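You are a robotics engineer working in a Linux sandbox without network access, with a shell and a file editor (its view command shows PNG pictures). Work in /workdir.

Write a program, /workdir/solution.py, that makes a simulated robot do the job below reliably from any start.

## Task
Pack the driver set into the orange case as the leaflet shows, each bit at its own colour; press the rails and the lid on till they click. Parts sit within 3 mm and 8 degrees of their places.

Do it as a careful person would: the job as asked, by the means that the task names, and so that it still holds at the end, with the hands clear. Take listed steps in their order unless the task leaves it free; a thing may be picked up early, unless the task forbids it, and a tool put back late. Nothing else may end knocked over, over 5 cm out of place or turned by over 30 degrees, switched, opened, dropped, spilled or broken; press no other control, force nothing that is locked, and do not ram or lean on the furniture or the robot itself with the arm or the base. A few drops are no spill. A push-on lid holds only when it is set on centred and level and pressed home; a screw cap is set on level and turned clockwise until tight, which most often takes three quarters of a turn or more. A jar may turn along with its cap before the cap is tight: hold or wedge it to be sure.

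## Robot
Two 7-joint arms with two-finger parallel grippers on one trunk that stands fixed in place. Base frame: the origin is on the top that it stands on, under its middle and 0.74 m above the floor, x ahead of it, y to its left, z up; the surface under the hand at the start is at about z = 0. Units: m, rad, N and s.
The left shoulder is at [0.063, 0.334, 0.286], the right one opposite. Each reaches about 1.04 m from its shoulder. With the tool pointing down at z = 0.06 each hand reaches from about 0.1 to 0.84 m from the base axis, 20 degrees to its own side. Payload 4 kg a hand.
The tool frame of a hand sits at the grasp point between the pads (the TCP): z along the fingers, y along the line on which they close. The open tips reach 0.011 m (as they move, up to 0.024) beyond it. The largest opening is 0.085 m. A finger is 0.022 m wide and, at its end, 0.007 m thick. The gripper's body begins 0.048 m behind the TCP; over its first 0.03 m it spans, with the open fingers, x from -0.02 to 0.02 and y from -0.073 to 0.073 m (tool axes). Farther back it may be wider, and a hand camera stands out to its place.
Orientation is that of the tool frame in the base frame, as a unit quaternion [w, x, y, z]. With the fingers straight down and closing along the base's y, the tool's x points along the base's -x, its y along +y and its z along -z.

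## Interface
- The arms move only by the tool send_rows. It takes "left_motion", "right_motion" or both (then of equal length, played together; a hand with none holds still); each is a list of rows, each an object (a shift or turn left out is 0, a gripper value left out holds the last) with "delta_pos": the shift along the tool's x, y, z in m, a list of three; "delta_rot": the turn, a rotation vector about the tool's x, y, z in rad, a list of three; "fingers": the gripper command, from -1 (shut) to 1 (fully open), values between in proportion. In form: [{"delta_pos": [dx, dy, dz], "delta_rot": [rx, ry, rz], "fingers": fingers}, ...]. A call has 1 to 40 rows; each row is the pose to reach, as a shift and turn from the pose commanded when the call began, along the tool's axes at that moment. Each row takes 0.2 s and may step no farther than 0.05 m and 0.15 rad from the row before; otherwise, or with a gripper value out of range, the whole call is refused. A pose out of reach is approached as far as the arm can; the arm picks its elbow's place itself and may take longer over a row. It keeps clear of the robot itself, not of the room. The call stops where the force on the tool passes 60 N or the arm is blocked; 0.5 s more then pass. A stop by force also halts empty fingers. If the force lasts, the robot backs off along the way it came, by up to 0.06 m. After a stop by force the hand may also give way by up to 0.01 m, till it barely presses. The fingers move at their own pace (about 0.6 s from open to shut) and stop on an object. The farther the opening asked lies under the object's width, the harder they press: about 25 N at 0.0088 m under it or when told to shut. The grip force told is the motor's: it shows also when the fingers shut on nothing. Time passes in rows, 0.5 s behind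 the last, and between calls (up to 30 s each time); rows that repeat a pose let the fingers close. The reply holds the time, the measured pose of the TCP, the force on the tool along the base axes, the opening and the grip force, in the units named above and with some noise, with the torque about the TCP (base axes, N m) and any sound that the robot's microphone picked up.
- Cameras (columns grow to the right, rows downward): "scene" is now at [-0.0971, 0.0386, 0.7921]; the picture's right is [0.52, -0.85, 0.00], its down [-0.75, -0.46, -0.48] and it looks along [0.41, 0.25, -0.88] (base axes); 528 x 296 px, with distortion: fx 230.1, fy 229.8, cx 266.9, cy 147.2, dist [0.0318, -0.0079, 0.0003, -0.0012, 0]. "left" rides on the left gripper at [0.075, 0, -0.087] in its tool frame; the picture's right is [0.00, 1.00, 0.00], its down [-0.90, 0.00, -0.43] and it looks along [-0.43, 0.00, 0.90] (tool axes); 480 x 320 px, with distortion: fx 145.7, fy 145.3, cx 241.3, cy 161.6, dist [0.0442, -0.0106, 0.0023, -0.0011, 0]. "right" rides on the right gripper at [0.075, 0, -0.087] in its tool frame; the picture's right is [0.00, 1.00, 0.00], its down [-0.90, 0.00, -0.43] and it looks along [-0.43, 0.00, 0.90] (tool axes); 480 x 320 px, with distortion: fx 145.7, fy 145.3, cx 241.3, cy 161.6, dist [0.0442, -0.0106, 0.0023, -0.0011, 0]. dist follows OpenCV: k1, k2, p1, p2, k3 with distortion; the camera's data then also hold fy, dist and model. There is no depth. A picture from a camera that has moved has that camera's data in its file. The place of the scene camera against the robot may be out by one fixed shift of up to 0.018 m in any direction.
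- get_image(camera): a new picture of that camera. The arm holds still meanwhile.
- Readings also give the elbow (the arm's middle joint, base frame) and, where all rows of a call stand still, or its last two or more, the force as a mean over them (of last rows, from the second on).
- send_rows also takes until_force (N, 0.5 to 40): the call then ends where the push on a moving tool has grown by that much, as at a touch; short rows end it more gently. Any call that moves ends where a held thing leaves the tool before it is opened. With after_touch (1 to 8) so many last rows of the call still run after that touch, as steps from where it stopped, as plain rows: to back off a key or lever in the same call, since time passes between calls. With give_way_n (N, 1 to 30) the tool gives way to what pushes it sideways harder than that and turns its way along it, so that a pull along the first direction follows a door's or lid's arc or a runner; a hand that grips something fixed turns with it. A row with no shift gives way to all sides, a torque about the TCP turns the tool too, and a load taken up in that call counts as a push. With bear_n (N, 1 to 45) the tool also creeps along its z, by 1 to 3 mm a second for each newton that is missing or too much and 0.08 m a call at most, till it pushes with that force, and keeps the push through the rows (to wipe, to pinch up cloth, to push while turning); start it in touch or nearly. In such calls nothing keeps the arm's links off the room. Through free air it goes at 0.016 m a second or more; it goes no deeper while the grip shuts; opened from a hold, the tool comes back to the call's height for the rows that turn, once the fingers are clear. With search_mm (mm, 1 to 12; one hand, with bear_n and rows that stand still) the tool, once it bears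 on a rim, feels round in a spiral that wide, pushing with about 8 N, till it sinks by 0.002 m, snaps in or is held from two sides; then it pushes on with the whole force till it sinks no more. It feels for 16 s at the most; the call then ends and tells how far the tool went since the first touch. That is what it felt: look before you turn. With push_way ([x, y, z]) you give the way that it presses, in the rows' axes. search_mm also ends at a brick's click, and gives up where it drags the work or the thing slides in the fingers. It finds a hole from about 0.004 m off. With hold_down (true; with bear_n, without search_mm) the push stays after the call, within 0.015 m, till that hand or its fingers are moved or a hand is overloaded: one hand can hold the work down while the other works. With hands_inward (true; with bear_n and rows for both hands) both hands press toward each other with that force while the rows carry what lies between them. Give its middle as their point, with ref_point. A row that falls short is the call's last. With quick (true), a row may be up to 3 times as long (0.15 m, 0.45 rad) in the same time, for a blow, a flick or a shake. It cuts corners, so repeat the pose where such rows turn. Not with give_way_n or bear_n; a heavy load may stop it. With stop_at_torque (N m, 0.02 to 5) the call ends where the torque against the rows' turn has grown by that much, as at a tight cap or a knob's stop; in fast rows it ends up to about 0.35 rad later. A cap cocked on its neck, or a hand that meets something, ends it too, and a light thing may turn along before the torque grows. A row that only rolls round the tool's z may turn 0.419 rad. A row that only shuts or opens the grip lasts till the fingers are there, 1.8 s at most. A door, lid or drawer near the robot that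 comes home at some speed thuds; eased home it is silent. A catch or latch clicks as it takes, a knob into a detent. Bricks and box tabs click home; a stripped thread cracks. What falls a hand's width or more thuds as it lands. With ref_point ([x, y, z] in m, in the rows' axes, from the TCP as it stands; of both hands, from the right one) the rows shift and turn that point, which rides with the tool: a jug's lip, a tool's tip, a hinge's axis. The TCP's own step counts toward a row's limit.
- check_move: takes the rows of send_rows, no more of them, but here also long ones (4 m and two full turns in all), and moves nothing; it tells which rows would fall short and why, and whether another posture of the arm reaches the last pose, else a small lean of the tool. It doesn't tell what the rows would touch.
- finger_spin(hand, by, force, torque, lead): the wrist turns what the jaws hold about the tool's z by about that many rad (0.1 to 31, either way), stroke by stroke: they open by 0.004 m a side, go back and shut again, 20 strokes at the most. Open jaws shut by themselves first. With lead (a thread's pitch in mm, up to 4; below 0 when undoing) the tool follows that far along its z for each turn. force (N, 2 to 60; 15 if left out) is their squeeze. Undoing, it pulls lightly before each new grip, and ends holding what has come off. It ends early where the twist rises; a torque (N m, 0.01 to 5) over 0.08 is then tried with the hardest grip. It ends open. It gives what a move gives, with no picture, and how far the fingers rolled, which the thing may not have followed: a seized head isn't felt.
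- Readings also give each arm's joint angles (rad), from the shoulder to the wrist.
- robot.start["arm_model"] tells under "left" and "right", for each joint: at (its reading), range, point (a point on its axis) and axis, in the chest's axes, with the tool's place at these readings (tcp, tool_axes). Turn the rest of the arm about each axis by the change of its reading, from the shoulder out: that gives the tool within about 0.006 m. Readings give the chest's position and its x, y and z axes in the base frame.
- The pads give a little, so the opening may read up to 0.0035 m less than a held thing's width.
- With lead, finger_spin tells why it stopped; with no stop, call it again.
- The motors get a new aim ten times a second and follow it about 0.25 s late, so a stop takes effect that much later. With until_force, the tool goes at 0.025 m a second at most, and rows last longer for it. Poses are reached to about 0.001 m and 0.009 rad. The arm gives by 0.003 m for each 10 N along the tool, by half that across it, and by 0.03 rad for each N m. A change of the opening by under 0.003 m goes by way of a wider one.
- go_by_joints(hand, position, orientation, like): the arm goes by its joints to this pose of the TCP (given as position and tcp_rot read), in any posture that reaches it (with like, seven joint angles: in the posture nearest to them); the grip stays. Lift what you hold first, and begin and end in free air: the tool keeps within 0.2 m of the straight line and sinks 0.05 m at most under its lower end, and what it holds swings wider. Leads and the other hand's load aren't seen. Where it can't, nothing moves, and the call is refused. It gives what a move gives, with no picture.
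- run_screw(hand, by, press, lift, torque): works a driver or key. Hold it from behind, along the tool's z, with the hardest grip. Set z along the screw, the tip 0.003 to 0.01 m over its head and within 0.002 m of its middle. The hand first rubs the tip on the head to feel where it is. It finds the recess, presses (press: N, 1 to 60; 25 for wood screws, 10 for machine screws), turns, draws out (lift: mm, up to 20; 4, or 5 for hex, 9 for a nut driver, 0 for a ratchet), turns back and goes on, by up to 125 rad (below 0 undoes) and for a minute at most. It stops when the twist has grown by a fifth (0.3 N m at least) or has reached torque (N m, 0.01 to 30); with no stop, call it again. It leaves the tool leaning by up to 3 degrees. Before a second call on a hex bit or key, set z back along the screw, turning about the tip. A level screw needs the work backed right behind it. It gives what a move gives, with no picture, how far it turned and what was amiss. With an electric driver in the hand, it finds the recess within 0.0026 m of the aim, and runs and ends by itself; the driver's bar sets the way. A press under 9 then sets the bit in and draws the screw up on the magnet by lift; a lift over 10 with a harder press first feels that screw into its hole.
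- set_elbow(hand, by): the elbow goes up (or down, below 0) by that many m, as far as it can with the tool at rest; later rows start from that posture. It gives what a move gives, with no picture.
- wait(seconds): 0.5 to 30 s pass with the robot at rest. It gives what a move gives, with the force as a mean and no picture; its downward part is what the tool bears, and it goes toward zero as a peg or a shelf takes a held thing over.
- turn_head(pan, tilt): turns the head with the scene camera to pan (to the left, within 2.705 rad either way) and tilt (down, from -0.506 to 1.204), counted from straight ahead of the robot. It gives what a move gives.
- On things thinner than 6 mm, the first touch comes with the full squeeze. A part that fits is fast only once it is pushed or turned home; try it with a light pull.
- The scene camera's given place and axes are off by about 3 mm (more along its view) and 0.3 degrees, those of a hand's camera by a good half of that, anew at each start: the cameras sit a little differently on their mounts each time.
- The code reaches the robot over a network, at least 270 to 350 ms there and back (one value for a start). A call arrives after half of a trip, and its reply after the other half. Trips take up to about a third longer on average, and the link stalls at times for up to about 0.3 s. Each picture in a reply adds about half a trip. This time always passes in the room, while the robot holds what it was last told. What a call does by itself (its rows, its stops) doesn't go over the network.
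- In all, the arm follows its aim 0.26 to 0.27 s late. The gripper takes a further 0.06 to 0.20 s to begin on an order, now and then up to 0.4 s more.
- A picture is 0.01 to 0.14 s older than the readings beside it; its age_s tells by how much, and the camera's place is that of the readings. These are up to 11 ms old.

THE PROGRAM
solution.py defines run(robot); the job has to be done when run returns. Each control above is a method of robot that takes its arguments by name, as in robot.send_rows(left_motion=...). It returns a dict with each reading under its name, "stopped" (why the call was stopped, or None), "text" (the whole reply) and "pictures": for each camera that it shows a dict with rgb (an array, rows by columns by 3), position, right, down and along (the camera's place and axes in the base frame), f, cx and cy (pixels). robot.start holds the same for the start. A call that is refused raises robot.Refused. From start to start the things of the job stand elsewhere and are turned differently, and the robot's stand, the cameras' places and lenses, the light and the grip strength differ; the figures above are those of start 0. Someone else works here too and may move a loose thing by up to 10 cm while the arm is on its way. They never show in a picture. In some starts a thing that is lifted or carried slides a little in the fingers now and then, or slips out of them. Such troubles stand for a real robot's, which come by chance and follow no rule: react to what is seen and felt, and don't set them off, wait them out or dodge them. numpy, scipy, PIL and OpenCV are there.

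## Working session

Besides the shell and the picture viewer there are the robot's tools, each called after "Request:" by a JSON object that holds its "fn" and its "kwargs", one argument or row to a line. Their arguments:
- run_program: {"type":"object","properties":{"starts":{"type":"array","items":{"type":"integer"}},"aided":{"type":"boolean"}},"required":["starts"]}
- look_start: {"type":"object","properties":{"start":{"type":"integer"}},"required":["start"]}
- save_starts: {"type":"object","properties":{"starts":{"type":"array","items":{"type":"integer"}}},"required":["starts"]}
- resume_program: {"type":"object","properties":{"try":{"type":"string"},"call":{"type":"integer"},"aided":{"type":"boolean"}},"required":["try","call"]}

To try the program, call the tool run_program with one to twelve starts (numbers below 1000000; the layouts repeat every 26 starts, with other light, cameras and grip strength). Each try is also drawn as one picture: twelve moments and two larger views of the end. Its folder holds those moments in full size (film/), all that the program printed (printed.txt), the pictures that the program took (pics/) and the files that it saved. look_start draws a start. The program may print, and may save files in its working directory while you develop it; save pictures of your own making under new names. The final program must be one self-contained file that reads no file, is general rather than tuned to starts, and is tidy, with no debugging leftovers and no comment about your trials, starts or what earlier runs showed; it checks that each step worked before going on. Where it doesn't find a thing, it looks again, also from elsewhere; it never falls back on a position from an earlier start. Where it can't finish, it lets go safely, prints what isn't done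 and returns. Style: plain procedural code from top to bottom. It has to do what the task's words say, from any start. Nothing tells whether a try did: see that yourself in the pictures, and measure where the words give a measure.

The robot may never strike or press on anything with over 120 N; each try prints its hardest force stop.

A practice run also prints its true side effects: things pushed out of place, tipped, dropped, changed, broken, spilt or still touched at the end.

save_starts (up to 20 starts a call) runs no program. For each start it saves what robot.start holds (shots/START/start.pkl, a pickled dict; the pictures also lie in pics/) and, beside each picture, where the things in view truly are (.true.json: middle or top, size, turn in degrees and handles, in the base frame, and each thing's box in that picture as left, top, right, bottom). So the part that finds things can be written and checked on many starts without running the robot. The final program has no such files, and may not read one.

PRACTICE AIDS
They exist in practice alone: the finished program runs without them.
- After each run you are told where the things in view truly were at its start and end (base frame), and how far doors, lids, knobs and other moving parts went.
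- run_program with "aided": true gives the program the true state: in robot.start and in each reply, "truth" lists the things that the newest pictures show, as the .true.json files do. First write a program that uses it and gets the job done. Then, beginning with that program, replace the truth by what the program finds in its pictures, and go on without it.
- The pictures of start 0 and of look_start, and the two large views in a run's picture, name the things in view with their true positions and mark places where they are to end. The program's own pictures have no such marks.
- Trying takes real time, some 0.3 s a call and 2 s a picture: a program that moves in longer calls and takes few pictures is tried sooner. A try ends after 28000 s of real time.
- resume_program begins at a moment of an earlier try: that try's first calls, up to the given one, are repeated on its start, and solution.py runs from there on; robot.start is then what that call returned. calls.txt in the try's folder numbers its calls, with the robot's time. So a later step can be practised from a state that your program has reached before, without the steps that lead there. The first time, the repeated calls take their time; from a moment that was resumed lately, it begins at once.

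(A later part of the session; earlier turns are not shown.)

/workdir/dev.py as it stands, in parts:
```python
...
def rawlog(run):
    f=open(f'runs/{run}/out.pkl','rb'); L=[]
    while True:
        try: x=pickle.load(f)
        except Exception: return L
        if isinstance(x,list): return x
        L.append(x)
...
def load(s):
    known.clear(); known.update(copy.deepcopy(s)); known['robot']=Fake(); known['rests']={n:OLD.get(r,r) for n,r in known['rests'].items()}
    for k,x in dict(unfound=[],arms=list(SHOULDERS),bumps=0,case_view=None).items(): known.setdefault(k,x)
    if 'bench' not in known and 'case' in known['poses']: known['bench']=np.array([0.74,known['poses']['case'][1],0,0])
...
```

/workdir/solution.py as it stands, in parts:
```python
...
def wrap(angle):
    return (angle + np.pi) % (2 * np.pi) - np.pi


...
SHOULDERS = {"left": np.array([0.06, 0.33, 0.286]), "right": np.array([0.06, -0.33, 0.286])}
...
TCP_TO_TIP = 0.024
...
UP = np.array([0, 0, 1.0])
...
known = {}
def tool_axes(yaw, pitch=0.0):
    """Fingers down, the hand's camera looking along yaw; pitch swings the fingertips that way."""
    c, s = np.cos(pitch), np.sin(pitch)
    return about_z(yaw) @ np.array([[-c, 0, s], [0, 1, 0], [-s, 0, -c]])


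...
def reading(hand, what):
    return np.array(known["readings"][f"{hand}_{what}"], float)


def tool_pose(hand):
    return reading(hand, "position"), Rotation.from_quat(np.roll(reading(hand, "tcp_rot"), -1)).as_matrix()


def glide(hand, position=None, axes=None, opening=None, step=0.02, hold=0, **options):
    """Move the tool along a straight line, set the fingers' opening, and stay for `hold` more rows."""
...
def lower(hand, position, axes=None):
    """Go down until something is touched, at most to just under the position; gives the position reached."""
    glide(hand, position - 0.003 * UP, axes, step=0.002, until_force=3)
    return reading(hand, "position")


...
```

```bash
cd /workdir && cat reg.py t67.py && cat harness.py inject2.py
```

```text
P=dict(cell=0.001,eps=0.1,peak=2.0,pw=0.1,shade=0.6,s0=0.09,s1=0.15,slo=-0.75,lvl=0.025,bias=0.2,blue=1)
def material(colour):
    """0 for steel, 1 for dark plastic and holes, 2 for anything coloured."""
    return 0 if colour in (STEEL, GREY) else 1 if np.ptp(colour) < 15 else 2

def light_and_tint(rgb):
    mean = np.float32(rgb).mean(-1, keepdims=True)
    return np.log(mean[..., 0] + 10), (rgb - mean) / (mean + 30)

def likeness(seen, colour, darker=-0.75, lighter=0.7):
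    """How well, up to 1, colours pass for a colour that may be shaded, lit or faded."""
    (light, tint), (own_light, own_tint) = seen, light_and_tint(colour)
    strength = np.linalg.norm(own_tint, axis=-1) + 1e-6
    fading = np.clip((tint * own_tint).sum(-1) / strength ** 2, 0.6, 1.5)
    off_tint = np.linalg.norm(tint - fading[..., None] * own_tint, axis=-1) / (P['s0'] + P['s1'] * strength)
    off_light = (light - np.clip(light, own_light + darker, own_light + lighter)) / P['pw']
    return np.exp(-(off_tint ** 2 + off_light ** 2) / 2)

def bare_shape(name, rest, pose=np.zeros(4)):
    shift, axes = rest_frame(name, rest)
    return [(colour, *[to_world(pose,c @ axes.T + shift) for c in corners]) for colour, *corners in LYING_SHAPES.get(name, SHAPES[name])]

def evidence(name, view, plane):
    """How much better than the known things each of the part's materials explains the view."""
    others = sorted((other for other in known["poses"] if other != name), key=lambda other: known["poses"][other][2])
    scene = [solid for other in others for solid in bare_shape(other, known["rests"][other], known["poses"][other])]
    colours, shown = sample(view, plane)
    seen = light_and_tint(colours)
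    expected = cv2.GaussianBlur(paint(scene, view["eye"], plane), (0, 0), 0.7)
    usual = np.max([likeness(seen, np.roll(expected, shift, (0, 1)),-1.2) for shift in itertools.product((-1, 0, 1), repeat=2)], 0)
    for ground in (FOAM, WOOD):
        plain = (abs(expected - ground) < 2).all(-1) & shown
        if plain.sum() > 100:
            ground = np.median(colours[plain], 0)
            usual[plain] = (P['peak'] * likeness(seen, ground, 0, 0) + P['shade'] * likeness(seen, ground, -1.5, 0))[plain]
    tints = {colour for colour, *_ in bare_shape(name, UPRIGHT) if material(colour) == 2} or [STEEL]
    own = [likeness(seen, GREY, P['slo']), likeness(seen, BLACK, -2, 0.4), np.max([likeness(seen, c) for c in tints], 0)]
    return np.float32((np.log((np.dstack(own) + P['eps']) / (usual[..., None] + P['eps']))-P['bias']) * shown[..., None])

def rests_for(name):
    if is_round(name): return [(0,-t) for t in range(0,181,15)]
    return [(a,b+t) for a,b in [UPRIGHT]+FALLEN_RESTS[name] for t in (0,)]

def search(name, views, spot, reach=0.015):
    cell=P['cell']*(1 if is_round(name) else 1.5); lvl=P['lvl']
    size=np.linalg.norm(np.ptp(corners_of(SHAPES[name]),axis=0))/2; n=int((1.25*size+0.004)/cell); m=int((reach+0.025)/cell)
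    centre=np.r_[spot[:2],lvl]
    patch=raster([-n*cell]*2,[(n+.5)*cell]*2,0,cell); plane=raster([-(n+m)*cell]*2,[(n+m+.5)*cell]*2,0,cell)+centre
    maps=[evidence(name,v,plane) for v in views]
    grid=np.vstack([raster([-reach]*2,[reach]*2,z,cell) for z in np.arange(-0.02,0.0251,0.002)])
    pix=[np.float32(cast(grid.reshape(-1,3),v['eye']-centre,0)/cell+m).reshape(*grid.shape[:2],2) for v in views]
    def score(yaw,rest):
        solids=bare_shape(name,rest,np.r_[0,0,0,yaw]); h=corners_of(solids)[:,2].max()/2
        solids=[(tuple(255.*np.eye(3)[material(c)]),k-h*UP) for c,k in solids]; tot=0; area=0
        for v,e,p in zip(views,maps,pix):
            t=paint(solids,v['eye']-centre,patch,(0,0,0))/255; area+=t.sum()
            tot=tot+cv2.remap(cv2.matchTemplate(e,t,cv2.TM_CCORR),p,None,cv2.INTER_LINEAR)
        k=np.unravel_index(tot.argmax(),tot.shape)
        return tot[k],tot[k]/area,np.r_[centre+grid[k]-h*UP,yaw],rest
    R=[score(yaw,rest) for rest in rests_for(name) for yaw in np.linspace(0,2*np.pi,max(1,int(24*abs(np.sin(np.radians(rest[1]))))) if is_round(name) else 60,endpoint=False)]
    return sorted(R,key=lambda r:-r[0])
from dev import *
exec(open('reg.py').read())
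for a in sys.argv[2:]: k,x=a.split('='); P[k]=float(x)
D=incase(); sel=sys.argv[1]
def centre_of(n,pose,rest): c=corners_of(SHAPES[n]); f=part_frame(n,pose,rest); return f[0]+f[1]@((c.min(0)+c.max(0))/2), np.degrees(np.arccos(np.clip(f[1][2,2],-1,1)))
def job(i):
    d=D[i]; load(d['state']); n=d['name']; g=np.random.default_rng(i)
    r=search(n,d['views'],d['spot']+g.normal(0,0.004,3))[0]
    if not d['there']: return '%d %s NEG %.2f'%(i,n,r[1]),None,0
    c,t=centre_of(n,r[2],r[3]); e=1000*(c-d['spot']); v=d['views'][0]; h=0.032 if is_round(n) else 0.07
    pl=raster(d['spot'][:2]-h,d['spot'][:2]+h-h/128,d['spot'][2],h/64); a=u8(sample(v,pl)[0]); a[cv2.Canny(u8(paint(bare_shape(n,r[3],r[2]),v['eye'],pl,(255,0,255))),30,60)>0]=(0,255,255); a=a[::-1].copy(); cv2.putText(a,'%d %d/%d %.1f'%(i,t,d['t']['tilt'],r[1]),(0,10),0,0.35,(255,255,255))
    bad=np.hypot(*e[:2])>2.5 or abs(e[2])>3 or abs(t-d['t']['tilt'])>20
    return '%d %s %.2f e%.0f,%.0f t%d/%d'%(i,n,r[1],np.hypot(*e[:2]),e[2],t,d['t']['tilt']),a,bad
t=time.time(); R=pmap(job,[i for i,d in enumerate(D) if d['name']!='lid' and {'r':is_round(d['name']),'l':not is_round(d['name']),'s':d['name'] in SOCKETS,'b':d['name'] in BIT_COLOURS}[sel]])
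print(' | '.join(r[0].replace('socket ','s') for r in R if r[2] or r[1] is None)); print('bad',sum(r[2] for r in R),'of',sum(r[1] is not None for r in R),'scores',np.sort([float(re.search(r'(\S+) e\d',r[0])[1]) for r in R if r[1] is not None])[:8],round(time.time()-t))
save('tmp/a.png',mont([r[1] for r in R if r[1] is not None],11))

# ======== dev harness
import pickle as _pk, time as _tm, traceback as _tb, sys as _sys, copy as _cp
_LIMIT=2600; _LOG=[]; _T={}; _TAG=['']; _STATES={}
_NM={'orange driver case':'case','eight millimetre socket':'socket 8','ten millimetre socket':'socket 10','twelve millimetre socket':'socket 12','fourteen millimetre socket':'socket 14','seventeen millimetre socket':'socket 17','extension bar':'extension','teal bit driver':'driver','long bit rail':'long rail','short bit rail':'short rail','clear case lid':'lid','long beech block':'block'}
def _nm(n): return _NM.get(n,n.replace(' collar bit',''))
def _tp(t): return np.array([*t['centre'][:2],t['foot_top_z'][0],np.radians(t['yaw'])])
def _stack(): return '>'.join(f.name for f in _tb.extract_stack()[:-2] if f.name[0] not in '_<' and f.filename==_stack.__code__.co_filename and f.name not in('run','pack_all','pack','try_packing','route','swing','snap','close_look'))
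def _state(): return _cp.deepcopy({k:v for k,v in known.items() if k not in('robot','readings','biases','surveyed','case_view','hues')}|{'readings':{k:v for k,v in known['readings'].items() if k not in('pictures','truth','text')}})
class _Spy:
    def __init__(s,r):
        s.r=r; s.start=r.start; s.Refused=r.Refused; s.n=0; s.aided='truth' in r.start; s.last=None
        for t in r.start.get('truth',[]): _T[_nm(t['name'])]=t
    def __getattr__(s,k):
        def _call(**kw):
            if s.aided and k=='get_image' and kw['camera']!='scene' and s.last!=kw['camera']:
                if s.last is None: s.r.turn_head(pan=0,tilt=-0.5); s.r.get_image(camera='scene'); s.r.turn_head(pan=0.4,tilt=1.0); s.n+=3
                s.r.get_image(camera='left' if kw['camera']=='right' else 'right'); s.n+=1; s.last=kw['camera']
            if known['readings']['clock']>_LIMIT: raise TimeoutError('dev limit')
            try: r=getattr(s.r,k)(**kw)
            except s.Refused as e:
                print('#',_stack(),'REFUSED',k,str(e)[:200],np.round(kw.get('position',0),3)); raise
            s.n+=1
            if k=='get_image':
                s.truth={_nm(t['name']):t for t in r.pop('truth',[])}; _T.update(s.truth); s.pic=dict(r['pictures'][kw['camera']]); 'heard' in r.get('text','') and print('IMAGE TEXT',r['text'][:300])
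            elif k!='check_move':
                r.pop('truth',None); h=kw.get('hand') or ('left' if 'left_motion' in kw else 'right')
                ex=[l.replace('the force on the tool changed by as much as was asked','touch').split('; the commanded')[0][:140] for l in r['text'].split('\n') if l and not l.startswith(('clock','left_','right_','chest','head','left joints','right joints'))]
                print('#',s.n,_stack(),h[0],r['clock'],r[h+'_position'],r[h+'_ft_force'],r[h+'_gripper_width'],' | '.join(ex))
            return r
        return _call
def _wrap(name,after):
    f=globals()[name]
    def _g(*a,**k):
        r=f(*a,**k); after(r,*a,**k); return r
    globals()[name]=_g
def _snap(v,camera):
    s=known['robot']; p=s.pic; p.update({k:v[k] for k in('eye','axes','tool') if k in v},tag=_TAG[0],stack=_stack(),hand=camera,truth=s.truth,call=s.n,state=_state()); _LOG.append(0); f=open('out.pkl','ab'); _pk.dump(p,f); f.close(); v['truth']=s.truth; v['no']=len(_LOG)-1
    print('#',s.n,_stack(),'pic',len(_LOG)-1)
def _measure(r,name,view,pose,rest=UPRIGHT):
    view=view[0]
    if 'likeliest' in _stack(): return
    t=view['truth'].get(name); e=''
    if t: d=r[0]-_tp(t); e='err %.1f %.1f %.1f %.1f tilt %d'%(*(1000*d[:3]),np.degrees(wrap(d[3]))*(not is_round(name)),t['tilt'])
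    print('M',_stack(),'|',name,'|',rest,'pic',view['no'],'score %.2f shift %.1f'%(r[1]+LEAST_MATCH[name],1000*np.hypot(*(r[0]-pose)[:2])),e)
def _plan(r,name):
    print('PLAN',name,r and (r[0],'pitch',[round(float(np.arcsin(-s['axes'][2,0])),2) for s in r[2:]],'cost',[round(float(s['cost']),2) for s in r[2:]],'lift',[round(float((s['hover']-s['position'])[2]),2) for s in r[2:]],r[2]['pose'],r[3]['pose'],r[2]['rest'],r[3]['rest']))
def _result(name):
    t=_T.get(name); c=_T.get('case')
    if not(t and c): return ''
    d=to_local(place_of(name,_tp(c)),_tp(t)[:3])*1000
    return '%.1f %.1f %.1f yaw %d tilt %d'%(*d,(not is_round(name))*((t['yaw']-c['yaw']+90)%360-90),t['tilt'])
def _pack(r,name): (not r or name in known['packed']) and print('PACK',name,'|',r,_result(name),'clicks',len(known['caught']),'t',known['readings']['clock'],'call',known['robot'].n)
def _lr(r,name,views,spot):
    t=([v['truth'][name] for v in views if name in v['truth']] or [None])[-1]; e=''
    if r[2] and t: c=corners_of(shape_of(name,r[2])); e='err %.1f %.1f %.1f tilt %d'%(*(1000*(to_world(r[1],(c.min(0)+c.max(0))/2)-t['centre'])),t['tilt'])
    print('M examine |',name,'|',r[2],len(views),'pic',views[0]['no'],'margin %.2f'%r[0],r[1],e)
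_wrap('likeliest_rest',_lr); _wrap('newcomers',lambda r,n,a,b: print('M new',np.round(r,3)[...,:2].tolist(),n in b['truth'] and b['truth'][n]['centre']))
_wrap('shows_packed',lambda r,n,v: r<0.08 and print('M shows',n,round(r,2),'pic',v['no']))
_wrap('snap',_snap); _wrap('measure',_measure); _wrap('plan_packing',_plan); _wrap('plan_staging',_plan); _wrap('pack',_pack)
_wrap('calibrate',lambda r,h,v: print('CAL',h,r,known['mounts'][h]*1000))
_wrap('explore',lambda r: print('EXPLORED',r,'missing',set(SHAPES)-set(known['poses']),'off',{n:round(1000*float(np.hypot(*(p-_tp(_T[n]))[:2]))) for n,p in known['poses'].items() if n in _T and np.hypot(*(p-_tp(_T[n]))[:2])>0.004},'clutter',[np.r_[b[0][:2],2*b[2]].round(2).tolist() for b in known['clutter']]))
_run=run
def run(robot):
    np.set_printoptions(precision=4,suppress=True,linewidth=200); t=_tm.time(); c=_tm.process_time()
    try: _run(_Spy(robot))
    except Exception: _tb.print_exc(file=_sys.stdout)
    finally:
        print('FINAL',{n:_result(n) for n in PLACES}); print('real',round(_tm.time()-t),'cpu',round(_tm.process_time()-c),'MB',__import__('resource').getrusage(0).ru_maxrss//1024); print(' '*3000)
# ======== drops over the case, truth-assisted recovery (dev only)
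_LIMIT=3000; _ASSIST=True
_DONE=set(); _insert=insert; _RNG=[]
def _dropin(name,hand,grip,target):
    if not _RNG: _RNG.append(np.random.default_rng(int(abs(known['robot'].start['left_position'][0])*1e6+known['robot'].start['pictures']['scene']['rgb'].sum()))); _RNG.append(_RNG[0].integers(3))
    g=_RNG[0]; group=0 if not is_round(name) else 1 if name not in BIT_COLOURS else 2
    if name not in _DONE:
        _DONE.add(name)
        if g.random()<(0.85 if group==_RNG[1] or name=='lid' else 0.12):
            p,a=known['aims'][hand]; boxes=obstacles(name); balls=np.vstack([hand_balls(0.04),known['load']]); w=GRIPS[name][0]+0.012
            for _ in range(50):
                q=p+np.r_[g.normal(0,0.02,2),g.uniform(0,0.04)]; q[:2]+=(known['poses']['case']-p[[0,1,2,2]])[:2]*g.uniform(0,0.9)*(name in BIT_COLOURS); r=q+np.r_[g.normal(0,0.02,2),0]
                if all(joints_for(hand,x,a) is not None and clearance(boxes,x,a,balls)>0.004 and forearm_room(hand,joints_for(hand,x,a),boxes)>0.01 for x in np.r_[np.linspace(p,r,6)[1:],np.linspace(r,q,6)]): break
            else: q=r=p
            glide(hand,r); glide(hand,q,opening=w,step=0.008,hold=2); glide(hand,opening=0); glide(hand,opening=0,hold=3)
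            print('DROP',name,'at',reading(hand,'position'))
            if not holds(hand): return
    return _insert(name,hand,grip,target)
insert=_dropin
def _true_rest(name,views,t):
    "pose and rest from the true centre and tilt; the way that it tilts comes from the pictures"
    opts=[]; T=t['tilt']
    for az in np.arange(0,360,10 if 4<T<176 else 360):
        if is_round(name): yaw=np.radians(az); rest=(0,-T if min(abs(T-x) for x in(0,90,180))>8 else -90*round(T/90))
        else:
            n=np.array([np.sin(np.radians(T))*np.cos(np.radians(az)),np.sin(np.radians(T))*np.sin(np.radians(az)),np.cos(np.radians(T))]); yaw=np.radians(t['yaw'])
            rest=(int(round(np.degrees(np.arctan2(n[1],n[2])))),int(round(-np.degrees(np.arcsin(n[0])))))
            if name=='driver': rest=(0,rest[1])
            for b in [UPRIGHT]+FALLEN_RESTS[name]:
                if abs((np.subtract(b,rest)+180)%360-180).max()<5: rest=b
        c=corners_of(SHAPES[name]); f=part_frame(name,np.r_[0,0,0,yaw],rest); pose=np.r_[t['centre']-(f[0]+f[1]@((c.min(0)+c.max(0))/2)),yaw]
        if pose[2]<0.002: pose[2]=0
        opts.append((np.concatenate([match_edges(matte(v) if is_on_its_side(name,rest) else v,shape_of(name,rest),pose,1,FOAM)['alike'] for v in views]+[[0]]).mean(),pose,rest))
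    return max(opts,key=lambda o:o[0])
if _ASSIST:
    _lr0=likeliest_rest; _nc0=newcomers
    def _incase(t): return t and is_near_case(np.array(t['centre']),0.004+0.06*(t['tilt']%90 not in(0,1,89) or t['foot_top_z'][0]>0.004))
    def likeliest_rest(name,views,spot):
        t=([v['truth'][name] for v in views if name in v['truth']] or [None])[-1]
        if not _incase(t): return _lr0(name,views,spot)
        if np.hypot(*(t['centre']-spot[:3])[:2])>0.06: return -1,None,None
        r=_true_rest(name,views,t); print('TRUE',name,'|',len(views),'pic',views[0]['no'],'score %.2f'%r[0],r[2],np.round(1000*to_local(known['poses']['case'],r[1][:3])),'yaw %d'%np.degrees(wrap(r[1][3]-known['poses']['case'][3])),'tilt',t['tilt']); return 1,r[1],r[2]
    def newcomers(name,a,b):
        r=_nc0(name,a,b); t=b['truth'].get(name)
        return [np.array(t['centre'])] if _incase(t) else r
```

```bash
cd /workdir && cat dev.py && python ev.py 026 150 | head -70
```

```text
import sys,glob,pickle,time,re
import cam
from cam import save,mont
for f in sorted(glob.glob('/workdir/src/s*.py')): exec(compile(open(f).read(),f,'exec'))
np.set_printoptions(precision=2,suppress=True,linewidth=200)
NM={'orange driver case':'case','eight millimetre socket':'socket 8','ten millimetre socket':'socket 10','twelve millimetre socket':'socket 12','fourteen millimetre socket':'socket 14','seventeen millimetre socket':'socket 17','extension bar':'extension','teal bit driver':'driver','long bit rail':'long rail','short bit rail':'short rail','clear case lid':'lid','long beech block':'block'}
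def nm(n): return NM.get(n,n.replace(' collar bit',''))
def tp(t): return np.array([*t['centre'][:2],t['foot_top_z'][0],np.radians(t['yaw'])])
def vlog(run):
    out=[]
    for p in cam.log(run):
        v=make_view(p,p['hand']); t=p['tag'].split(':'); v['tag']=t[0]; v['name']=nm(t[-1]); v['truth']={nm(k):t for k,t in p['truth'].items()}; v['st']=p['st']; out.append(v)
    return out
def u8(a): return np.clip(a,0,255).astype(np.uint8)
def pair(v,solids,pose,hx,hy,level,cell,ground=WOOD):
    pl=raster((-hx,-hy),(hx,hy),level,cell); a=u8(sample(v,to_world(pose,pl))[0]); b=u8(paint(solids,to_local(pose,v['eye']),pl,ground))
    e=cv2.Canny(b,30,60)>0; c=a.copy(); c[e]=c[e]//2+np.uint8([0,127,127]); return c[::-1]
def Lazy(v): return v
def at(v):
    "restore state at view v and give it its range"
    import copy; known.clear(); known.update(copy.deepcopy(v['state'])); known.setdefault('unfound',[])
    if 'range' not in v: v['range']=clear_range(v,0 if known['held'] else reading(v['camera'],'gripper_width'))
    return v
def rawlog(run):
    f=open(f'runs/{run}/out.pkl','rb'); L=[]
    while True:
        try: x=pickle.load(f)
        except Exception: return L
        if isinstance(x,list): return x
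        L.append(x)
def plog(run):
    out=[]; L=rawlog(run)
    if run<'013':
        pos={int(m[1]):np.array(eval(m[2])) for m in re.finditer(r'# (\d+) \S+ [lr] \S+ (\[.*?\])',open(f'runs/{run}/printed.txt').read())}
        for h in('left','right'):
            b=np.median([pos[p['call']-1]-0.0302*p['down']-0.1108*p['along']-p['position'] for p in L if p['hand']==h and p['tag'] in('cal','survey')],0)
            for p in L:
                if p['hand']==h: p['position']=p['position']+b
    H={h:np.zeros((50,50)) for h in('left','right','scene')}
    for p in L:
        v=make_view(p,p['hand'],H[p['hand']]); t=p['tag'].split(':'); v['tag']=t[0]; v['name']=t[-1]
        for k in ('truth','stack','call','poses','eye','axes','state','tool'):
            if k in p: v[k]=p[k]
        if 'state' in p and p['hand']!='scene': v=Lazy(v)
        out.append(v)
    return out
def setup(run):
    M,T=pickle.load(open('tmp/cal.pkl','rb'))[run]; V=[remount(v,M[v['camera']]) for v in plog(run)]
    sc=[v for v in V if v['tag']=='scene']; L=find_leaflets(sc); w=find_wall(sc,max(l[0] for l in L)+0.17)
    known.clear(); known.update(poses={},fixed=robot_boxes()+room_boxes(L,w),clutter=[],rests={},packed=[],held=None,failures=[],hand='left',fallen=set())
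    for v in V:
        if v['camera']!='scene': v['range']=clear_range(v,0.03)
    return V,[v for v in V if v['tag']=='survey'],T,L,w
RUNS=list(pickle.load(open('tmp/cal.pkl','rb')))
def pmap(f,xs):
    import multiprocessing; cv2.setNumThreads(1)
    with multiprocessing.Pool(2) as p: return p.map(f,xs,1)
def falls(fn='tmp/f26.pkl'):
    F=pickle.load(open(fn,'rb'))
    for f in F:
        for k in('re','old','close'):
            for v in f[k]: v['rgb']=np.float32(v['rgb'])
    return F
def use(f):
    import copy; known.clear(); known.update(copy.deepcopy(f['state']))
def crop(v,c,h=0.035,res=0.0005,label=''):
    c=np.array(c); im=u8(sample(v,raster(c[:2]-h,c[:2]+h-res/2,c[2],res))[0])[::-1].copy(); cv2.putText(im,label,(0,10),0,0.35,(255,255,255)); return im
import copy
class Fake: start=pickle.load(open('/workdir/shots/0/start.pkl','rb'))
OLD={"upright":(0,0),"tipped":(0,-90),"inverted":(0,-180),"on its left":(-90,0),"on its right":(90,0),"face down":(180,4),"face left":(-90,3),"face right":(90,3),"face half left":(-140,4),"face half right":(140,4)}
def load(s):
    known.clear(); known.update(copy.deepcopy(s)); known['robot']=Fake(); known['rests']={n:OLD.get(r,r) for n,r in known['rests'].items()}
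    for k,x in dict(unfound=[],arms=list(SHOULDERS),bumps=0,case_view=None).items(): known.setdefault(k,x)
    if 'bench' not in known and 'case' in known['poses']: known['bench']=np.array([0.74,known['poses']['case'][1],0,0])
def at(v):
    load(v['state'])
    if 'range' not in v: v['range']=clear_range(v,0 if known['held'] else reading(v['camera'],'gripper_width'))
    return v
def showplan(r): return r and (r[0],'pitch',[round(float(np.arcsin(-s['axes'][2,0])),2) for s in r[2:]],'cost',[round(float(s['cost']),2) for s in r[2:]],'open %.3f'%r[2]['opening'],r[2]['pose'],r[3]['pose'],r[2]['rest'],r[3]['rest'],'z %.4f'%r[2]['position'][2])
def incase():
    D=pickle.load(open('tmp/in.pkl','rb'))
    for d in D:
        for v in d['views']: v['rgb']=np.float32(v['rgb'])
    return D
200
  501 red: T(0,-90)[-9 13 20] p:s12 out:s12 
  547 socket 12: T(0,-90)[-34 14 20] p touch T(0,-90)[-34 14 20] p touch T(0,-90)[-34 14 20] p touch T(0,-90)[-34 14 20] p touch T(0,-90)[-34 14 20] p
  1188 socket 14: E(0,-90) p set E(0,0) p set p:orange 
  1259 orange: T(0,-90)[5 37 20] p width T(0,-90)[2 38 20] p touch T(0,-90)[2 38 20] p touch T(0,-90)[2 38 20] p touch 
      if known['readings']['clock']>_LIMIT: raise TimeoutError 
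  TimeoutError: dev limit
201
  163 short rail: E(0,0) e121/90 p width E(0,0) e121/90 p width E(0,0) e121/90 p width E(0,0) e121/90 p width E(0,0) e121/90 p width E(0,0) e121/90 p 
  439 ratchet: T(0,0)[49 -7 20] p set E(0,0) p OK 
  533 driver: E(0,0) FAIL E(0,0) FAIL p:s8 p:s10 p:s12 p:s14 p:s17 p:extension p:red 
  781 red: T(0,-90)[-67 1 20] p touch width T(0,-90)[-69 3 20] p width T(0,-90)[-58 3 20] p width T(0,-90)[-67 5 20] p width T(0,-90)[-80 4 20] p widt
  1082 orange: T(0,-53)[-14 3 30] p set E(0,-90) p set E(0,0) p OK 
  1202 yellow: T(0,-90)[-9 30 20] p width T(0,-90)[-13 31 20] p width T(0,-90)[-15 32 20] p width T(0,-90)[-19 33 20] p 
      if known['readings']['clock']>_LIMIT: raise TimeoutError 
  TimeoutError: dev limit
202
  295 socket 8: E(0,-180) m-0.16 e? T(0,0)[-90 37 21] p OK 
  375 socket 10: T(0,0)[-23 16 11] p OK 
  462 socket 14: T(0,-58)[12 16 12] p set E(0,-90) p refused set E(0,0) p OK 
  602 socket 17: T(0,0)[64 47 33] p OK 
  672 extension: T(0,0)[77 28 20] p OK 
  950 lid: E(0,0) m-0.10 e? FAIL E(0,0) m-0.17 e? E(0,0) m-0.22 e? E(0,0) m-0.18 e? FAIL 
      if known['readings']['clock']>_LIMIT: raise TimeoutError 
  TimeoutError: dev limit
203
  159 long rail: E(-90,0) p set E(0,-90) p set E(0,-90) p set E(0,0) p 
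  279 long rail: E(0,0) p OK 
  360 short rail: E(90,0) p set E(90,0) p set E(0,-90) p set E(0,0) p OK 
  500 ratchet: T(0,0)[-0 -8 20] p set E(0,0) p OK 
  630 socket 10: E(0,-180) m-0.17 e206/90 E(0,-90) p set E(0,0) p OK 
  842 orange: E(0,0) p OK 
  897 yellow: E(0,0) p 
  935 yellow: T(0,-90)[-28 58 32] p set E(0,-90) p set E(0,-90) p set E(0,0) p OK 
  1094 blue: T(0,-65)[17 27 19] p:s14 out:s14 
  1129 socket 14: E(0,-180) e465/90 p:s12 out:s12 set E(0,-180) e467/90 p width E(0,-180) e465/90 p width E(0,-180) e466/90 p width E(0,-180) e465/90 
      if known['readings']['clock']>_LIMIT: raise TimeoutError 
  TimeoutError: dev limit
204
  274 socket 10: E(0,-90) m-0.25 e? E(0,-90) p set E(0,-90) p set E(0,0) p 
  389 socket 10: E(0,-180) m-0.11 e? E(0,-90) p set E(0,-90) p 
  471 socket 10: E(0,-90) m-0.23 e116/90 E(0,-90) p set E(0,0) p 
  541 socket 10: E(0,-90) p set E(0,0) p OK 
  620 socket 12: E(0,-180) m-0.13 e? T(0,-90)[20 4 20] p set E(0,-90) p 
  695 socket 12: E(0,-90) p set E(0,0) p OK 
  798 socket 17: T(0,0)[82 1 21] p OK 
  1050 pink: T(0,-21)[46 44 19] p:white out:white set T(0,-21)[46 44 19] p:purple out:purple set T(0,-21)[48 45 19] p set E(0,0) p:purple E(0,0) p:whi
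  1352 lid: E(0,0) m-0.20 e? 
      if known['readings']['clock']>_LIMIT: raise TimeoutError 
  TimeoutError: dev limit
205
  205 socket 8: T(0,-90)[-4 5 20] p set E(0,-90) p set E(0,0) p OK 
  332 socket 10: T(0,-90)[87 -34 21] p set E(0,-90) p set E(0,0) p OK 
  451 socket 12: T(0,-123)[5 12 11] p set E(0,-90) p set E(0,0) p OK 
  565 socket 14: T(0,0)[32 26 21] p OK 
  622 socket 17: T(0,0)[29 10 21] p OK 
  685 extension: T(0,0)[62 1 20] p OK 
  743 red: T(0,-90)[-41 54 32] p set E(0,-90) p set E(0,-90) p set E(0,0) p OK 
  1017 white: T(0,0)[45 -33 20] p OK 
  1129 lid: T(-6,10)[49 14 0] p set E(0,0) p OK 
  The set is packed and the lid is on.
206
  201 ratchet: T(0,0)[-3 -19 17] p set E(0,0) p OK 
  349 socket 10: T(0,0)[-39 5 21] p OK 
  431 socket 12: T(0,-90)[-3 -50 36] p set E(0,-90) p refused set E(0,0) p OK 
  576 socket 14: T(0,-90)[55 -38 20] p set E(0,-90) p set E(0,0) p OK 
  700 socket 17: T(0,-118)[41 13 12] p width T(0,-90)[41 -1 21] p touch T(0,-90)[41 -1 21] p touch T(0,-90)[41 -1 21] p touch T(0,-90)[41 -1 21] p tou
  976 extension: E(0,-90) p set E(0,0) p set E(0,0) p OK 
  1400 lid: 
      if known['readings']['clock']>_LIMIT: raise TimeoutError 
```

```bash
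cd /workdir && cat t64.py | head -30; cat mk40.py | head -40; python ev.py 026 230 | tail -n +71; ls runs | tail -14
```

```text
from dev import *
L=rawlog('025_start47'); p=[p for p in L if p['stack'].startswith('pick')][0]; load(p['state'])
t=time.time(); print(showplan(plan_staging('long rail')),time.time()-t)
load(L[-1]['state']); t=time.time(); print(showplan(plan_packing('lid')),showplan(plan_staging('lid')),time.time()-t)
L=rawlog('023_start130'); load([p for p in L[161:] if 'purple' in p['state']['poses']][0]['state']); print(known['packed'],known['rests']['purple'],to_local(known['poses']['case'],known['poses']['purple'][:3])*1000)
for _ in range(4):
    t=time.time(); r=plan_staging('purple'); print('purple',showplan(r),time.time()-t)
    if r: break
    n,r=make_room_for('purple'); print(n,showplan(r))
    if not r: break
    remember(n,r[3]['pose'])
L=rawlog('025_start75'); load(L[85]['state'])
for rest in ((0,-45),(0,-135),(0,-180),(0,-22)):
    remember('socket 10',np.array([0.778,0.529,0.01,2.4]),rest); t=time.time(); print(showplan(plan_staging('socket 10')),time.time()-t)
from dev import *
import os
for r in sorted(glob.glob('runs/01[4-8]*/out.pkl')):
    run=r.split('/')[1]; fn='tmp/sv_%s.pkl'%run
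    if os.path.exists(fn): continue
    V=plog(run); S=[v for v in V if v['stack'].startswith('explore>survey')]; T={}
    for v in S: T.update(v['truth'])
    st=next(v for v in V if v['stack'].startswith(('locate','pick','insert')) )['state']
    import copy; known.clear(); known.update(copy.deepcopy(st))
    S=[remount({k:v[k] for k in('camera','rgb','eye','axes','focal','centre','dist')},known['mounts'][v['camera']]) for v in S]
    for v in S: v['range']=np.float32(clear_range(v,0.03)); v['rgb']=np.float16(v['rgb'])
    pickle.dump((S,st,T),open(fn,'wb'))
  TimeoutError: dev limit
207
  169 long rail: E(-90,0) p set E(-90,0) p E(-90,0) p set E(-90,0) p set E(0,-90) p set E(0,-90) p set E(0,0) p set E(0,0) p OK 
  500 short rail: T(0,0)[55 17 20] p set E(0,0) p OK 
  586 ratchet: T(0,0)[11 13 20] p set E(0,0) p OK 
  770 socket 14: T(0,-79)[-15 -0 20] p set E(0,-90) p set E(0,0) p OK 
  1121 pink: T(0,-38)[-39 -42 19] p set E(0,0) p OK 
  1218 lid: E(0,0) m-0.18 e? E(0,0) m-0.16 e? E(0,0) m-0.22 e? 
      if known['readings']['clock']>_LIMIT: raise TimeoutError 
  TimeoutError: dev limit
208
  291 socket 8: E(0,-180) m-0.01 e10/180 FAIL E(0,-180) e10/180 p set E(0,-90) p set E(0,0) p OK 
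  655 socket 10: T(0,0)[-34 17 21] p OK 
  722 socket 12: T(0,0)[44 16 11] p OK 
  803 socket 14: T(0,-109)[6 13 14] p set E(0,-90) p set E(0,0) p OK 
  950 extension: T(0,0)[-6 25 20] p touch OK 
  1091 green: E(0,-90) p set E(0,-90) p set E(0,0) p OK 
  1292 pink: T(0,-90)[-12 5 21] p:s12 out:s12 set T(0,-90)[-12 5 21] p set E(0,0) p:s12 E(0,-90) p refused set E(0,0) p OK 
      if known['readings']['clock']>_LIMIT: raise TimeoutError 
  TimeoutError: dev limit
209
  367 socket 17: E(0,-90) p set E(0,-90) p set E(0,0) p OK 
  564 yellow: T(0,-90)[37 -37 27] p set E(0,-90) p set E(0,0) p OK 
  715 blue: T(0,-78)[2 -5 28] p set E(0,-90) p set E(0,0) p OK 
  833 purple: T(0,-90)[49 -33 20] p width T(0,-90)[47 -32 20] p width T(0,-90)[53 -33 20] p set E(0,-90) p set E(0,-90) p set E(0,0) e4/0 p OK 
  1029 white: T(0,0)[20 59 20] p OK 
  1093 pink: E(0,-90) p set E(0,0) p OK 
  1188 lid: E(0,0) m-0.20 e? E(0,0) m-0.16 e? FAIL 
      if known['readings']['clock']>_LIMIT: raise TimeoutError 
  TimeoutError: dev limit
210
  148 long rail: T(0,0)[-58 -1 20] p set E(0,0) p OK 
  243 short rail: E(0,0) p 
  284 short rail: E(0,-180) m-0.17 e? E(0,0) p touch E(0,0) p touch E(0,0) p touch E(0,0) p touch E(0,0) p set E(0,0) p OK 
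  494 ratchet: T(0,0)[-40 -22 20] p set E(0,0) p OK 
  601 driver: E(0,0) FAIL E(0,0) FAIL p:s8 p:s10 p:s12 p:s14 
  727 socket 14: E(0,-90) p set E(0,-90) p refused set E(0,0) p 
  809 socket 14: E(0,-180) m-0.25 e121/90 E(0,-90) m-0.05 e189/90 E(0,-90) m-0.02 e188/90 E(0,-90) m-0.13 e181/90 E(0,-90) p touch E(0,-90) p set E(0,-90) p set E(0,0) p OK 
  1099 orange: T(0,0)[-8 26 20] p OK 
  Not done: driver, lid.
211
  216 ratchet: E(0,0) p set E(0,0) p OK 
  319 socket 8: E(0,-90) p set E(0,-90) p set E(0,0) p OK 
  580 red: E(0,-90) p set E(0,0) p OK 
  667 orange: T(0,-90)[-12 34 20] p:s12 out:s12 set T(0,-90)[-12 34 20] p width T(0,-90)[-15 34 20] p width T(0,-90)[-19 34 20] p width T(0,-90)[-24 35 20] p width T(0,-90)[-26 35 20] p width T(0,-90)[-27 36 20] p:s10 out:s10 touc
      if known['readings']['clock']>_LIMIT: raise TimeoutError 
  TimeoutError: dev limit
025_start73
025_start75
026_start200
026_start201
026_start202
026_start203
026_start204
026_start205
026_start206
026_start207
026_start208
026_start209
026_start210
026_start211
```

```bash
cd /workdir && cat > exp5.py <<'EOF'


def run(robot):
    np.set_printoptions(precision=4,suppress=True)
    known.update(robot=robot, readings=dict(robot.start), packed=[], held=None, caught=set())
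    known["aims"] = {hand: tool_pose(hand) for hand in SHOULDERS}
    T={t['name']:t for t in robot.start['truth']}
    for n,f in (('teal bit driver',3),('long bit rail',3),('short bit rail',6),([k for k in T if 'ratchet' in k][0],3)):
        t=T[n]; c=np.array(t['centre']); hand='left' if c[1]>0.15 else 'right'
        yaw=np.radians(t['yaw']); yaw=wrap(2*yaw)/2; axes=tool_axes(yaw); top=np.r_[c[:2],t['foot_top_z'][1]+TCP_TO_TIP]
        home=known['aims'][hand]
        glide(hand,top+0.15*UP,axes,opening=0,step=0.04); glide(hand,top+0.01*UP)
        p=lower(hand,top-0.01*UP); print(n,hand,'touch',p-top)
        glide(hand,p+0.02*axes[:,1],step=0.003,bear_n=f); print(known['readings']['text'][:120].replace('\n',' '),reading(hand,'position')-p,reading(hand,'ft_force'))
        glide(hand,reading(hand,'position')+0.1*UP)
        u={t['name']:t for t in robot.get_image(camera=hand)['truth']}[n]
        print('  moved',(np.array(u['centre'])-c)@axes,u['yaw']-t['yaw'],u['tilt'])
        glide(hand,*home,step=0.04)
EOF
cat src/s*.py exp5.py > solution.py; python - <<'EOF'
import json,glob
for f in glob.glob('/workdir/shots/0/pics/*scene.true.json'):
    d=json.load(open(f)); d=d if isinstance(d,list) else d.get('things',d)
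    for t in d:
        if any(k in t['name'] for k in('rail','driver','ratchet','lid')): print(t['name'],t['centre'],t.get('yaw'))
EOF
```

```text
orange driver case [0.382, 0.263, 0.01] 84.0
ratchet [0.133, 0.009, 0.012] -56.0
```

Request:
{"fn": "run_program", "kwargs": {
  "starts": [0],
  "aided": true
}}

```text
start 0: the program crashed; ended at 0 s after 0 calls; force stops 0; side effects: none; picture: runs/027_start0/film.png
truly, at the start (base frame, m): orange driver case middle [0.382, 0.263, 0.01], turned 84.0 degrees; red collar bit middle [0.449, -0.074, 0.033], turned -84.0 degrees; orange collar bit middle [0.44, 0.003, 0.033], turned -84.0 degrees; yellow collar bit middle [0.455, -0.126, 0.033], turned -84.0 degrees; green collar bit middle [0.435, 0.055, 0.033], turned -84.0 degrees; blue collar bit middle [0.443, -0.023, 0.033], turned -84.0 degrees; purple collar bit middle [0.452, -0.1, 0.033], turned -84.0 degrees; white collar bit middle [0.438, 0.029, 0.033], turned -84.0 degrees; pink collar bit middle [0.446, -0.049, 0.033], turned -84.0 degrees; eight millimetre socket middle [0.256, 0.101, 0.014], turned 38.0 degrees; ten millimetre socket middle [0.263, 0.153, 0.014], turned -159.0 degrees; twelve millimetre socket middle [0.649, -0.03, 0.014], turned -174.0 degrees; fourteen millimetre socket middle [0.249, -0.194, 0.014], turned -104.0 degrees; seventeen millimetre socket middle [0.293, -0.102, 0.014], turned -145.0 degrees; extension bar middle [0.357, -0.028, 0.027], turned -70.0 degrees; ratchet middle [0.133, 0.009, 0.012], turned -56.0 degrees
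truly, at the end (base frame, m): orange driver case middle [0.382, 0.263, 0.01], turned 84.0 degrees; red collar bit middle [0.449, -0.074, 0.033], turned -84.0 degrees; orange collar bit middle [0.44, 0.003, 0.033], turned -84.0 degrees; yellow collar bit middle [0.455, -0.126, 0.033], turned -84.0 degrees; green collar bit middle [0.435, 0.055, 0.033], turned -84.0 degrees; blue collar bit middle [0.443, -0.023, 0.033], turned -84.0 degrees; purple collar bit middle [0.452, -0.1, 0.033], turned -84.0 degrees; white collar bit middle [0.438, 0.029, 0.033], turned -84.0 degrees; pink collar bit middle [0.446, -0.049, 0.033], turned -84.0 degrees; eight millimetre socket middle [0.256, 0.101, 0.014], turned 38.0 degrees; ten millimetre socket middle [0.263, 0.153, 0.014], turned -159.0 degrees; twelve millimetre socket middle [0.649, -0.03, 0.014], turned -174.0 degrees; fourteen millimetre socket middle [0.249, -0.194, 0.014], turned -104.0 degrees; seventeen millimetre socket middle [0.293, -0.102, 0.014], turned -145.0 degrees; extension bar middle [0.357, -0.028, 0.027], turned -70.0 degrees; ratchet middle [0.133, 0.009, 0.012], turned -56.0 degrees
Traceback (most recent call last):
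  File "solution.py", line 1835, in run
    t=T[n]; c=np.array(t['centre']); hand='left' if c[1]>0.15 else 'right'
      ~^^^
KeyError: 'teal bit driver'
```

```bash
cd /workdir && python - <<'EOF'
from dev import *
for r in ('026_start200','026_start201','026_start202','026_start207','026_start209'):
    L=rawlog(r); s=[p for p in L if p['stack'].startswith('pick')][0]['state']
    print(r,{n:s['poses'][n][[0,1,3]].round(2).tolist() for n in('driver','long rail','short rail','ratchet','lid')})
EOF
python - <<'EOF'
s=open('/workdir/exp5.py').read()
s=s.replace("    for n,f in","    for pan in (-0.7,0,0.8):\n        robot.turn_head(pan=pan,tilt=0.9); T.update({t['name']:t for t in robot.get_image(camera='scene')['truth']})\n    for n,f in")
open('/workdir/exp5.py','w').write(s)
EOF
cat src/s*.py exp5.py > solution.py
```

```text
026_start200 {'driver': [0.14, 0.07, 2.05], 'long rail': [0.3, 0.39, 1.28], 'short rail': [0.11, -0.08, 5.37], 'ratchet': [0.31, -0.05, 4.75], 'lid': [0.42, 0.41, 1.62]}
026_start201 {'driver': [0.21, -0.05, 4.02], 'long rail': [0.24, 0.15, 5.09], 'short rail': [0.47, 0.16, 1.59], 'ratchet': [0.29, -0.07, 4.75], 'lid': [0.31, 0.42, 0.85]}
026_start202 {'driver': [0.13, -0.02, 4.67], 'long rail': [0.19, 0.18, 0.97], 'short rail': [0.53, -0.16, 5.17], 'ratchet': [0.29, -0.03, 4.58], 'lid': [0.28, 0.43, 2.99]}
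026_start207 {'driver': [0.31, -0.02, 3.3], 'long rail': [0.15, 0.3, 1.73], 'short rail': [0.68, -0.08, 0.29], 'ratchet': [0.44, -0.26, 6.11], 'lid': [0.4, 0.39, 1.53]}
026_start209 {'driver': [0.28, -0.03, 4.84], 'long rail': [0.23, 0.39, 1.38], 'short rail': [0.38, -0.1, 1.62], 'ratchet': [0.19, 0.02, 2.49], 'lid': [0.42, 0.46, 1.38]}
```

Request:
{"fn": "run_program", "kwargs": {
  "starts": [209],
  "aided": true
}}

```text
start 209: the program crashed; ended at 7 s after 6 calls; force stops 0; side effects: none; picture: runs/028_start209/film.png
truly, at the start (base frame, m): orange driver case middle [0.33, 0.184, 0.01], turned -95.0 degrees; red collar bit middle [0.454, -0.181, 0.033], turned -99.0 degrees; orange collar bit middle [0.465, -0.104, 0.033], turned -99.0 degrees; yellow collar bit middle [0.446, -0.232, 0.033], turned -99.0 degrees; green collar bit middle [0.473, -0.053, 0.033], turned -99.0 degrees; blue collar bit middle [0.461, -0.13, 0.033], turned -99.0 degrees; purple collar bit middle [0.45, -0.207, 0.033], turned -99.0 degrees; white collar bit middle [0.469, -0.078, 0.033], turned -99.0 degrees; pink collar bit middle [0.457, -0.155, 0.033], turned -99.0 degrees; eight millimetre socket middle [0.524, -0.004, 0.014], turned -162.0 degrees; ten millimetre socket middle [0.388, -0.201, 0.014], turned 67.0 degrees; twelve millimetre socket middle [0.48, 0.152, 0.014], turned -29.0 degrees; fourteen millimetre socket middle [0.214, -0.225, 0.014], turned -71.0 degrees; seventeen millimetre socket middle [0.213, -0.11, 0.014], turned 1.0 degrees; extension bar middle [0.259, -0.113, 0.027], turned -77.0 degrees; ratchet middle [0.189, 0.017, 0.012], turned 143.0 degrees
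truly, at the end (base frame, m): orange driver case middle [0.33, 0.184, 0.01], turned -95.0 degrees; red collar bit middle [0.454, -0.181, 0.033], turned -99.0 degrees; orange collar bit middle [0.465, -0.104, 0.033], turned -99.0 degrees; yellow collar bit middle [0.446, -0.232, 0.033], turned -99.0 degrees; green collar bit middle [0.473, -0.053, 0.033], turned -99.0 degrees; blue collar bit middle [0.461, -0.13, 0.033], turned -99.0 degrees; purple collar bit middle [0.45, -0.207, 0.033], turned -99.0 degrees; white collar bit middle [0.469, -0.078, 0.033], turned -99.0 degrees; pink collar bit middle [0.457, -0.155, 0.033], turned -99.0 degrees; eight millimetre socket middle [0.524, -0.004, 0.014], turned -162.0 degrees; ten millimetre socket middle [0.388, -0.201, 0.014], turned 67.0 degrees; twelve millimetre socket middle [0.48, 0.152, 0.014], turned -29.0 degrees; fourteen millimetre socket middle [0.214, -0.225, 0.014], turned -71.0 degrees; seventeen millimetre socket middle [0.213, -0.11, 0.014], turned 1.0 degrees; extension bar middle [0.259, -0.113, 0.027], turned -77.0 degrees; ratchet middle [0.189, 0.017, 0.012], turned 143.0 degrees
Traceback (most recent call last):
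  File "solution.py", line 1837, in run
    t=T[n]; c=np.array(t['centre']); hand='left' if c[1]>0.15 else 'right'
      ~^^^
KeyError: 'teal bit driver'
```

```bash
cd /workdir && python - <<'EOF'
from dev import *
L=rawlog('026_start209'); T={}
for p in L:
    if p['stack'].startswith('pick'): break
    T.update({t['name']:{k:t[k] for k in('centre','yaw','foot_top_z')} for n,t in p['truth'].items() if n in('driver','long rail','short rail','ratchet')})
s=open('/workdir/exp5.py').read()
a=s.index("    T={t"); b=s.index("    for n,f in")
open('/workdir/exp5.py','w').write(s[:a]+"    T=%r\n"%T+s[b:])
EOF
cat src/s*.py exp5.py > solution.py
```

```text
(no output)
```

Request:
{"fn": "run_program", "kwargs": {
  "starts": [209],
  "aided": true
}}

```text
start 209: the program crashed; ended at 13 s after 6 calls; force stops 0; side effects: none; picture: runs/029_start209/film.png
truly, at the start (base frame, m): orange driver case middle [0.33, 0.184, 0.01], turned -95.0 degrees; red collar bit middle [0.454, -0.181, 0.033], turned -99.0 degrees; orange collar bit middle [0.465, -0.104, 0.033], turned -99.0 degrees; yellow collar bit middle [0.446, -0.232, 0.033], turned -99.0 degrees; green collar bit middle [0.473, -0.053, 0.033], turned -99.0 degrees; blue collar bit middle [0.461, -0.13, 0.033], turned -99.0 degrees; purple collar bit middle [0.45, -0.207, 0.033], turned -99.0 degrees; white collar bit middle [0.469, -0.078, 0.033], turned -99.0 degrees; pink collar bit middle [0.457, -0.155, 0.033], turned -99.0 degrees; eight millimetre socket middle [0.524, -0.004, 0.014], turned -162.0 degrees; ten millimetre socket middle [0.388, -0.201, 0.014], turned 67.0 degrees; twelve millimetre socket middle [0.48, 0.152, 0.014], turned -29.0 degrees; fourteen millimetre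 socket middle [0.214, -0.225, 0.014], turned -71.0 degrees; seventeen millimetre socket middle [0.213, -0.11, 0.014], turned 1.0 degrees; extension bar middle [0.259, -0.113, 0.027], turned -77.0 degrees; ratchet middle [0.189, 0.017, 0.012], turned 143.0 degrees
truly, at the end (base frame, m): orange driver case middle [0.33, 0.184, 0.01], turned -95.0 degrees; red collar bit middle [0.454, -0.181, 0.033], turned -99.0 degrees; orange collar bit middle [0.465, -0.104, 0.033], turned -99.0 degrees; yellow collar bit middle [0.446, -0.232, 0.033], turned -99.0 degrees; green collar bit middle [0.473, -0.053, 0.033], turned -99.0 degrees; blue collar bit middle [0.461, -0.13, 0.033], turned -99.0 degrees; purple collar bit middle [0.45, -0.207, 0.033], turned -99.0 degrees; white collar bit middle [0.469, -0.078, 0.033], turned -99.0 degrees; pink collar bit middle [0.457, -0.155, 0.033], turned -99.0 degrees; eight millimetre socket middle [0.524, -0.004, 0.014], turned -162.0 degrees; ten millimetre socket middle [0.388, -0.201, 0.014], turned 67.0 degrees; twelve millimetre socket middle [0.48, 0.152, 0.014], turned -29.0 degrees; fourteen millimetre socket middle [0.214, -0.225, 0.014], turned -71.0 degrees; seventeen millimetre socket middle [0.213, -0.11, 0.014], turned 1.0 degrees; extension bar middle [0.259, -0.113, 0.027], turned -77.0 degrees; ratchet middle [0.189, 0.017, 0.012], turned 143.0 degrees
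teal bit driver right touch [ 0.      0.0003 -0.0002]
clock: 10.7 left_position: [0.4334, 0.1535, 0.2867] left_tcp_rot: [0.0, 0.0, 1.0, 0.0] left_ft_force: [0.2, -1.1, 0.5] l [0.0193 0.0035 0.0001] [-1.5 -0.1  3.1]
Traceback (most recent call last):
  File "solution.py", line 1842, in run
    u={t['name']:t for t in robot.get_image(camera=hand)['truth']}[n]
      ~~~~~~~~~~~~~~~~~~~~~~~~~~~~~~~~~~~~~~~~~~~~~~~~~~~~~~~~~~~~^^^
KeyError: 'teal bit driver'
```

```bash
cd /workdir && sed -i "s/glide(hand,reading(hand,'position')+0.1\*UP)/glide(hand,reading(hand,'position')+0.12*UP); glide(hand,reading(hand,'position')-0.07*axes[:,0],opening=0.08)/; s/\['truth'\]}\[n\]/['truth']}.get(n,t)/" exp5.py && cat src/s*.py exp5.py > solution.py
```

```text
(no output)
```

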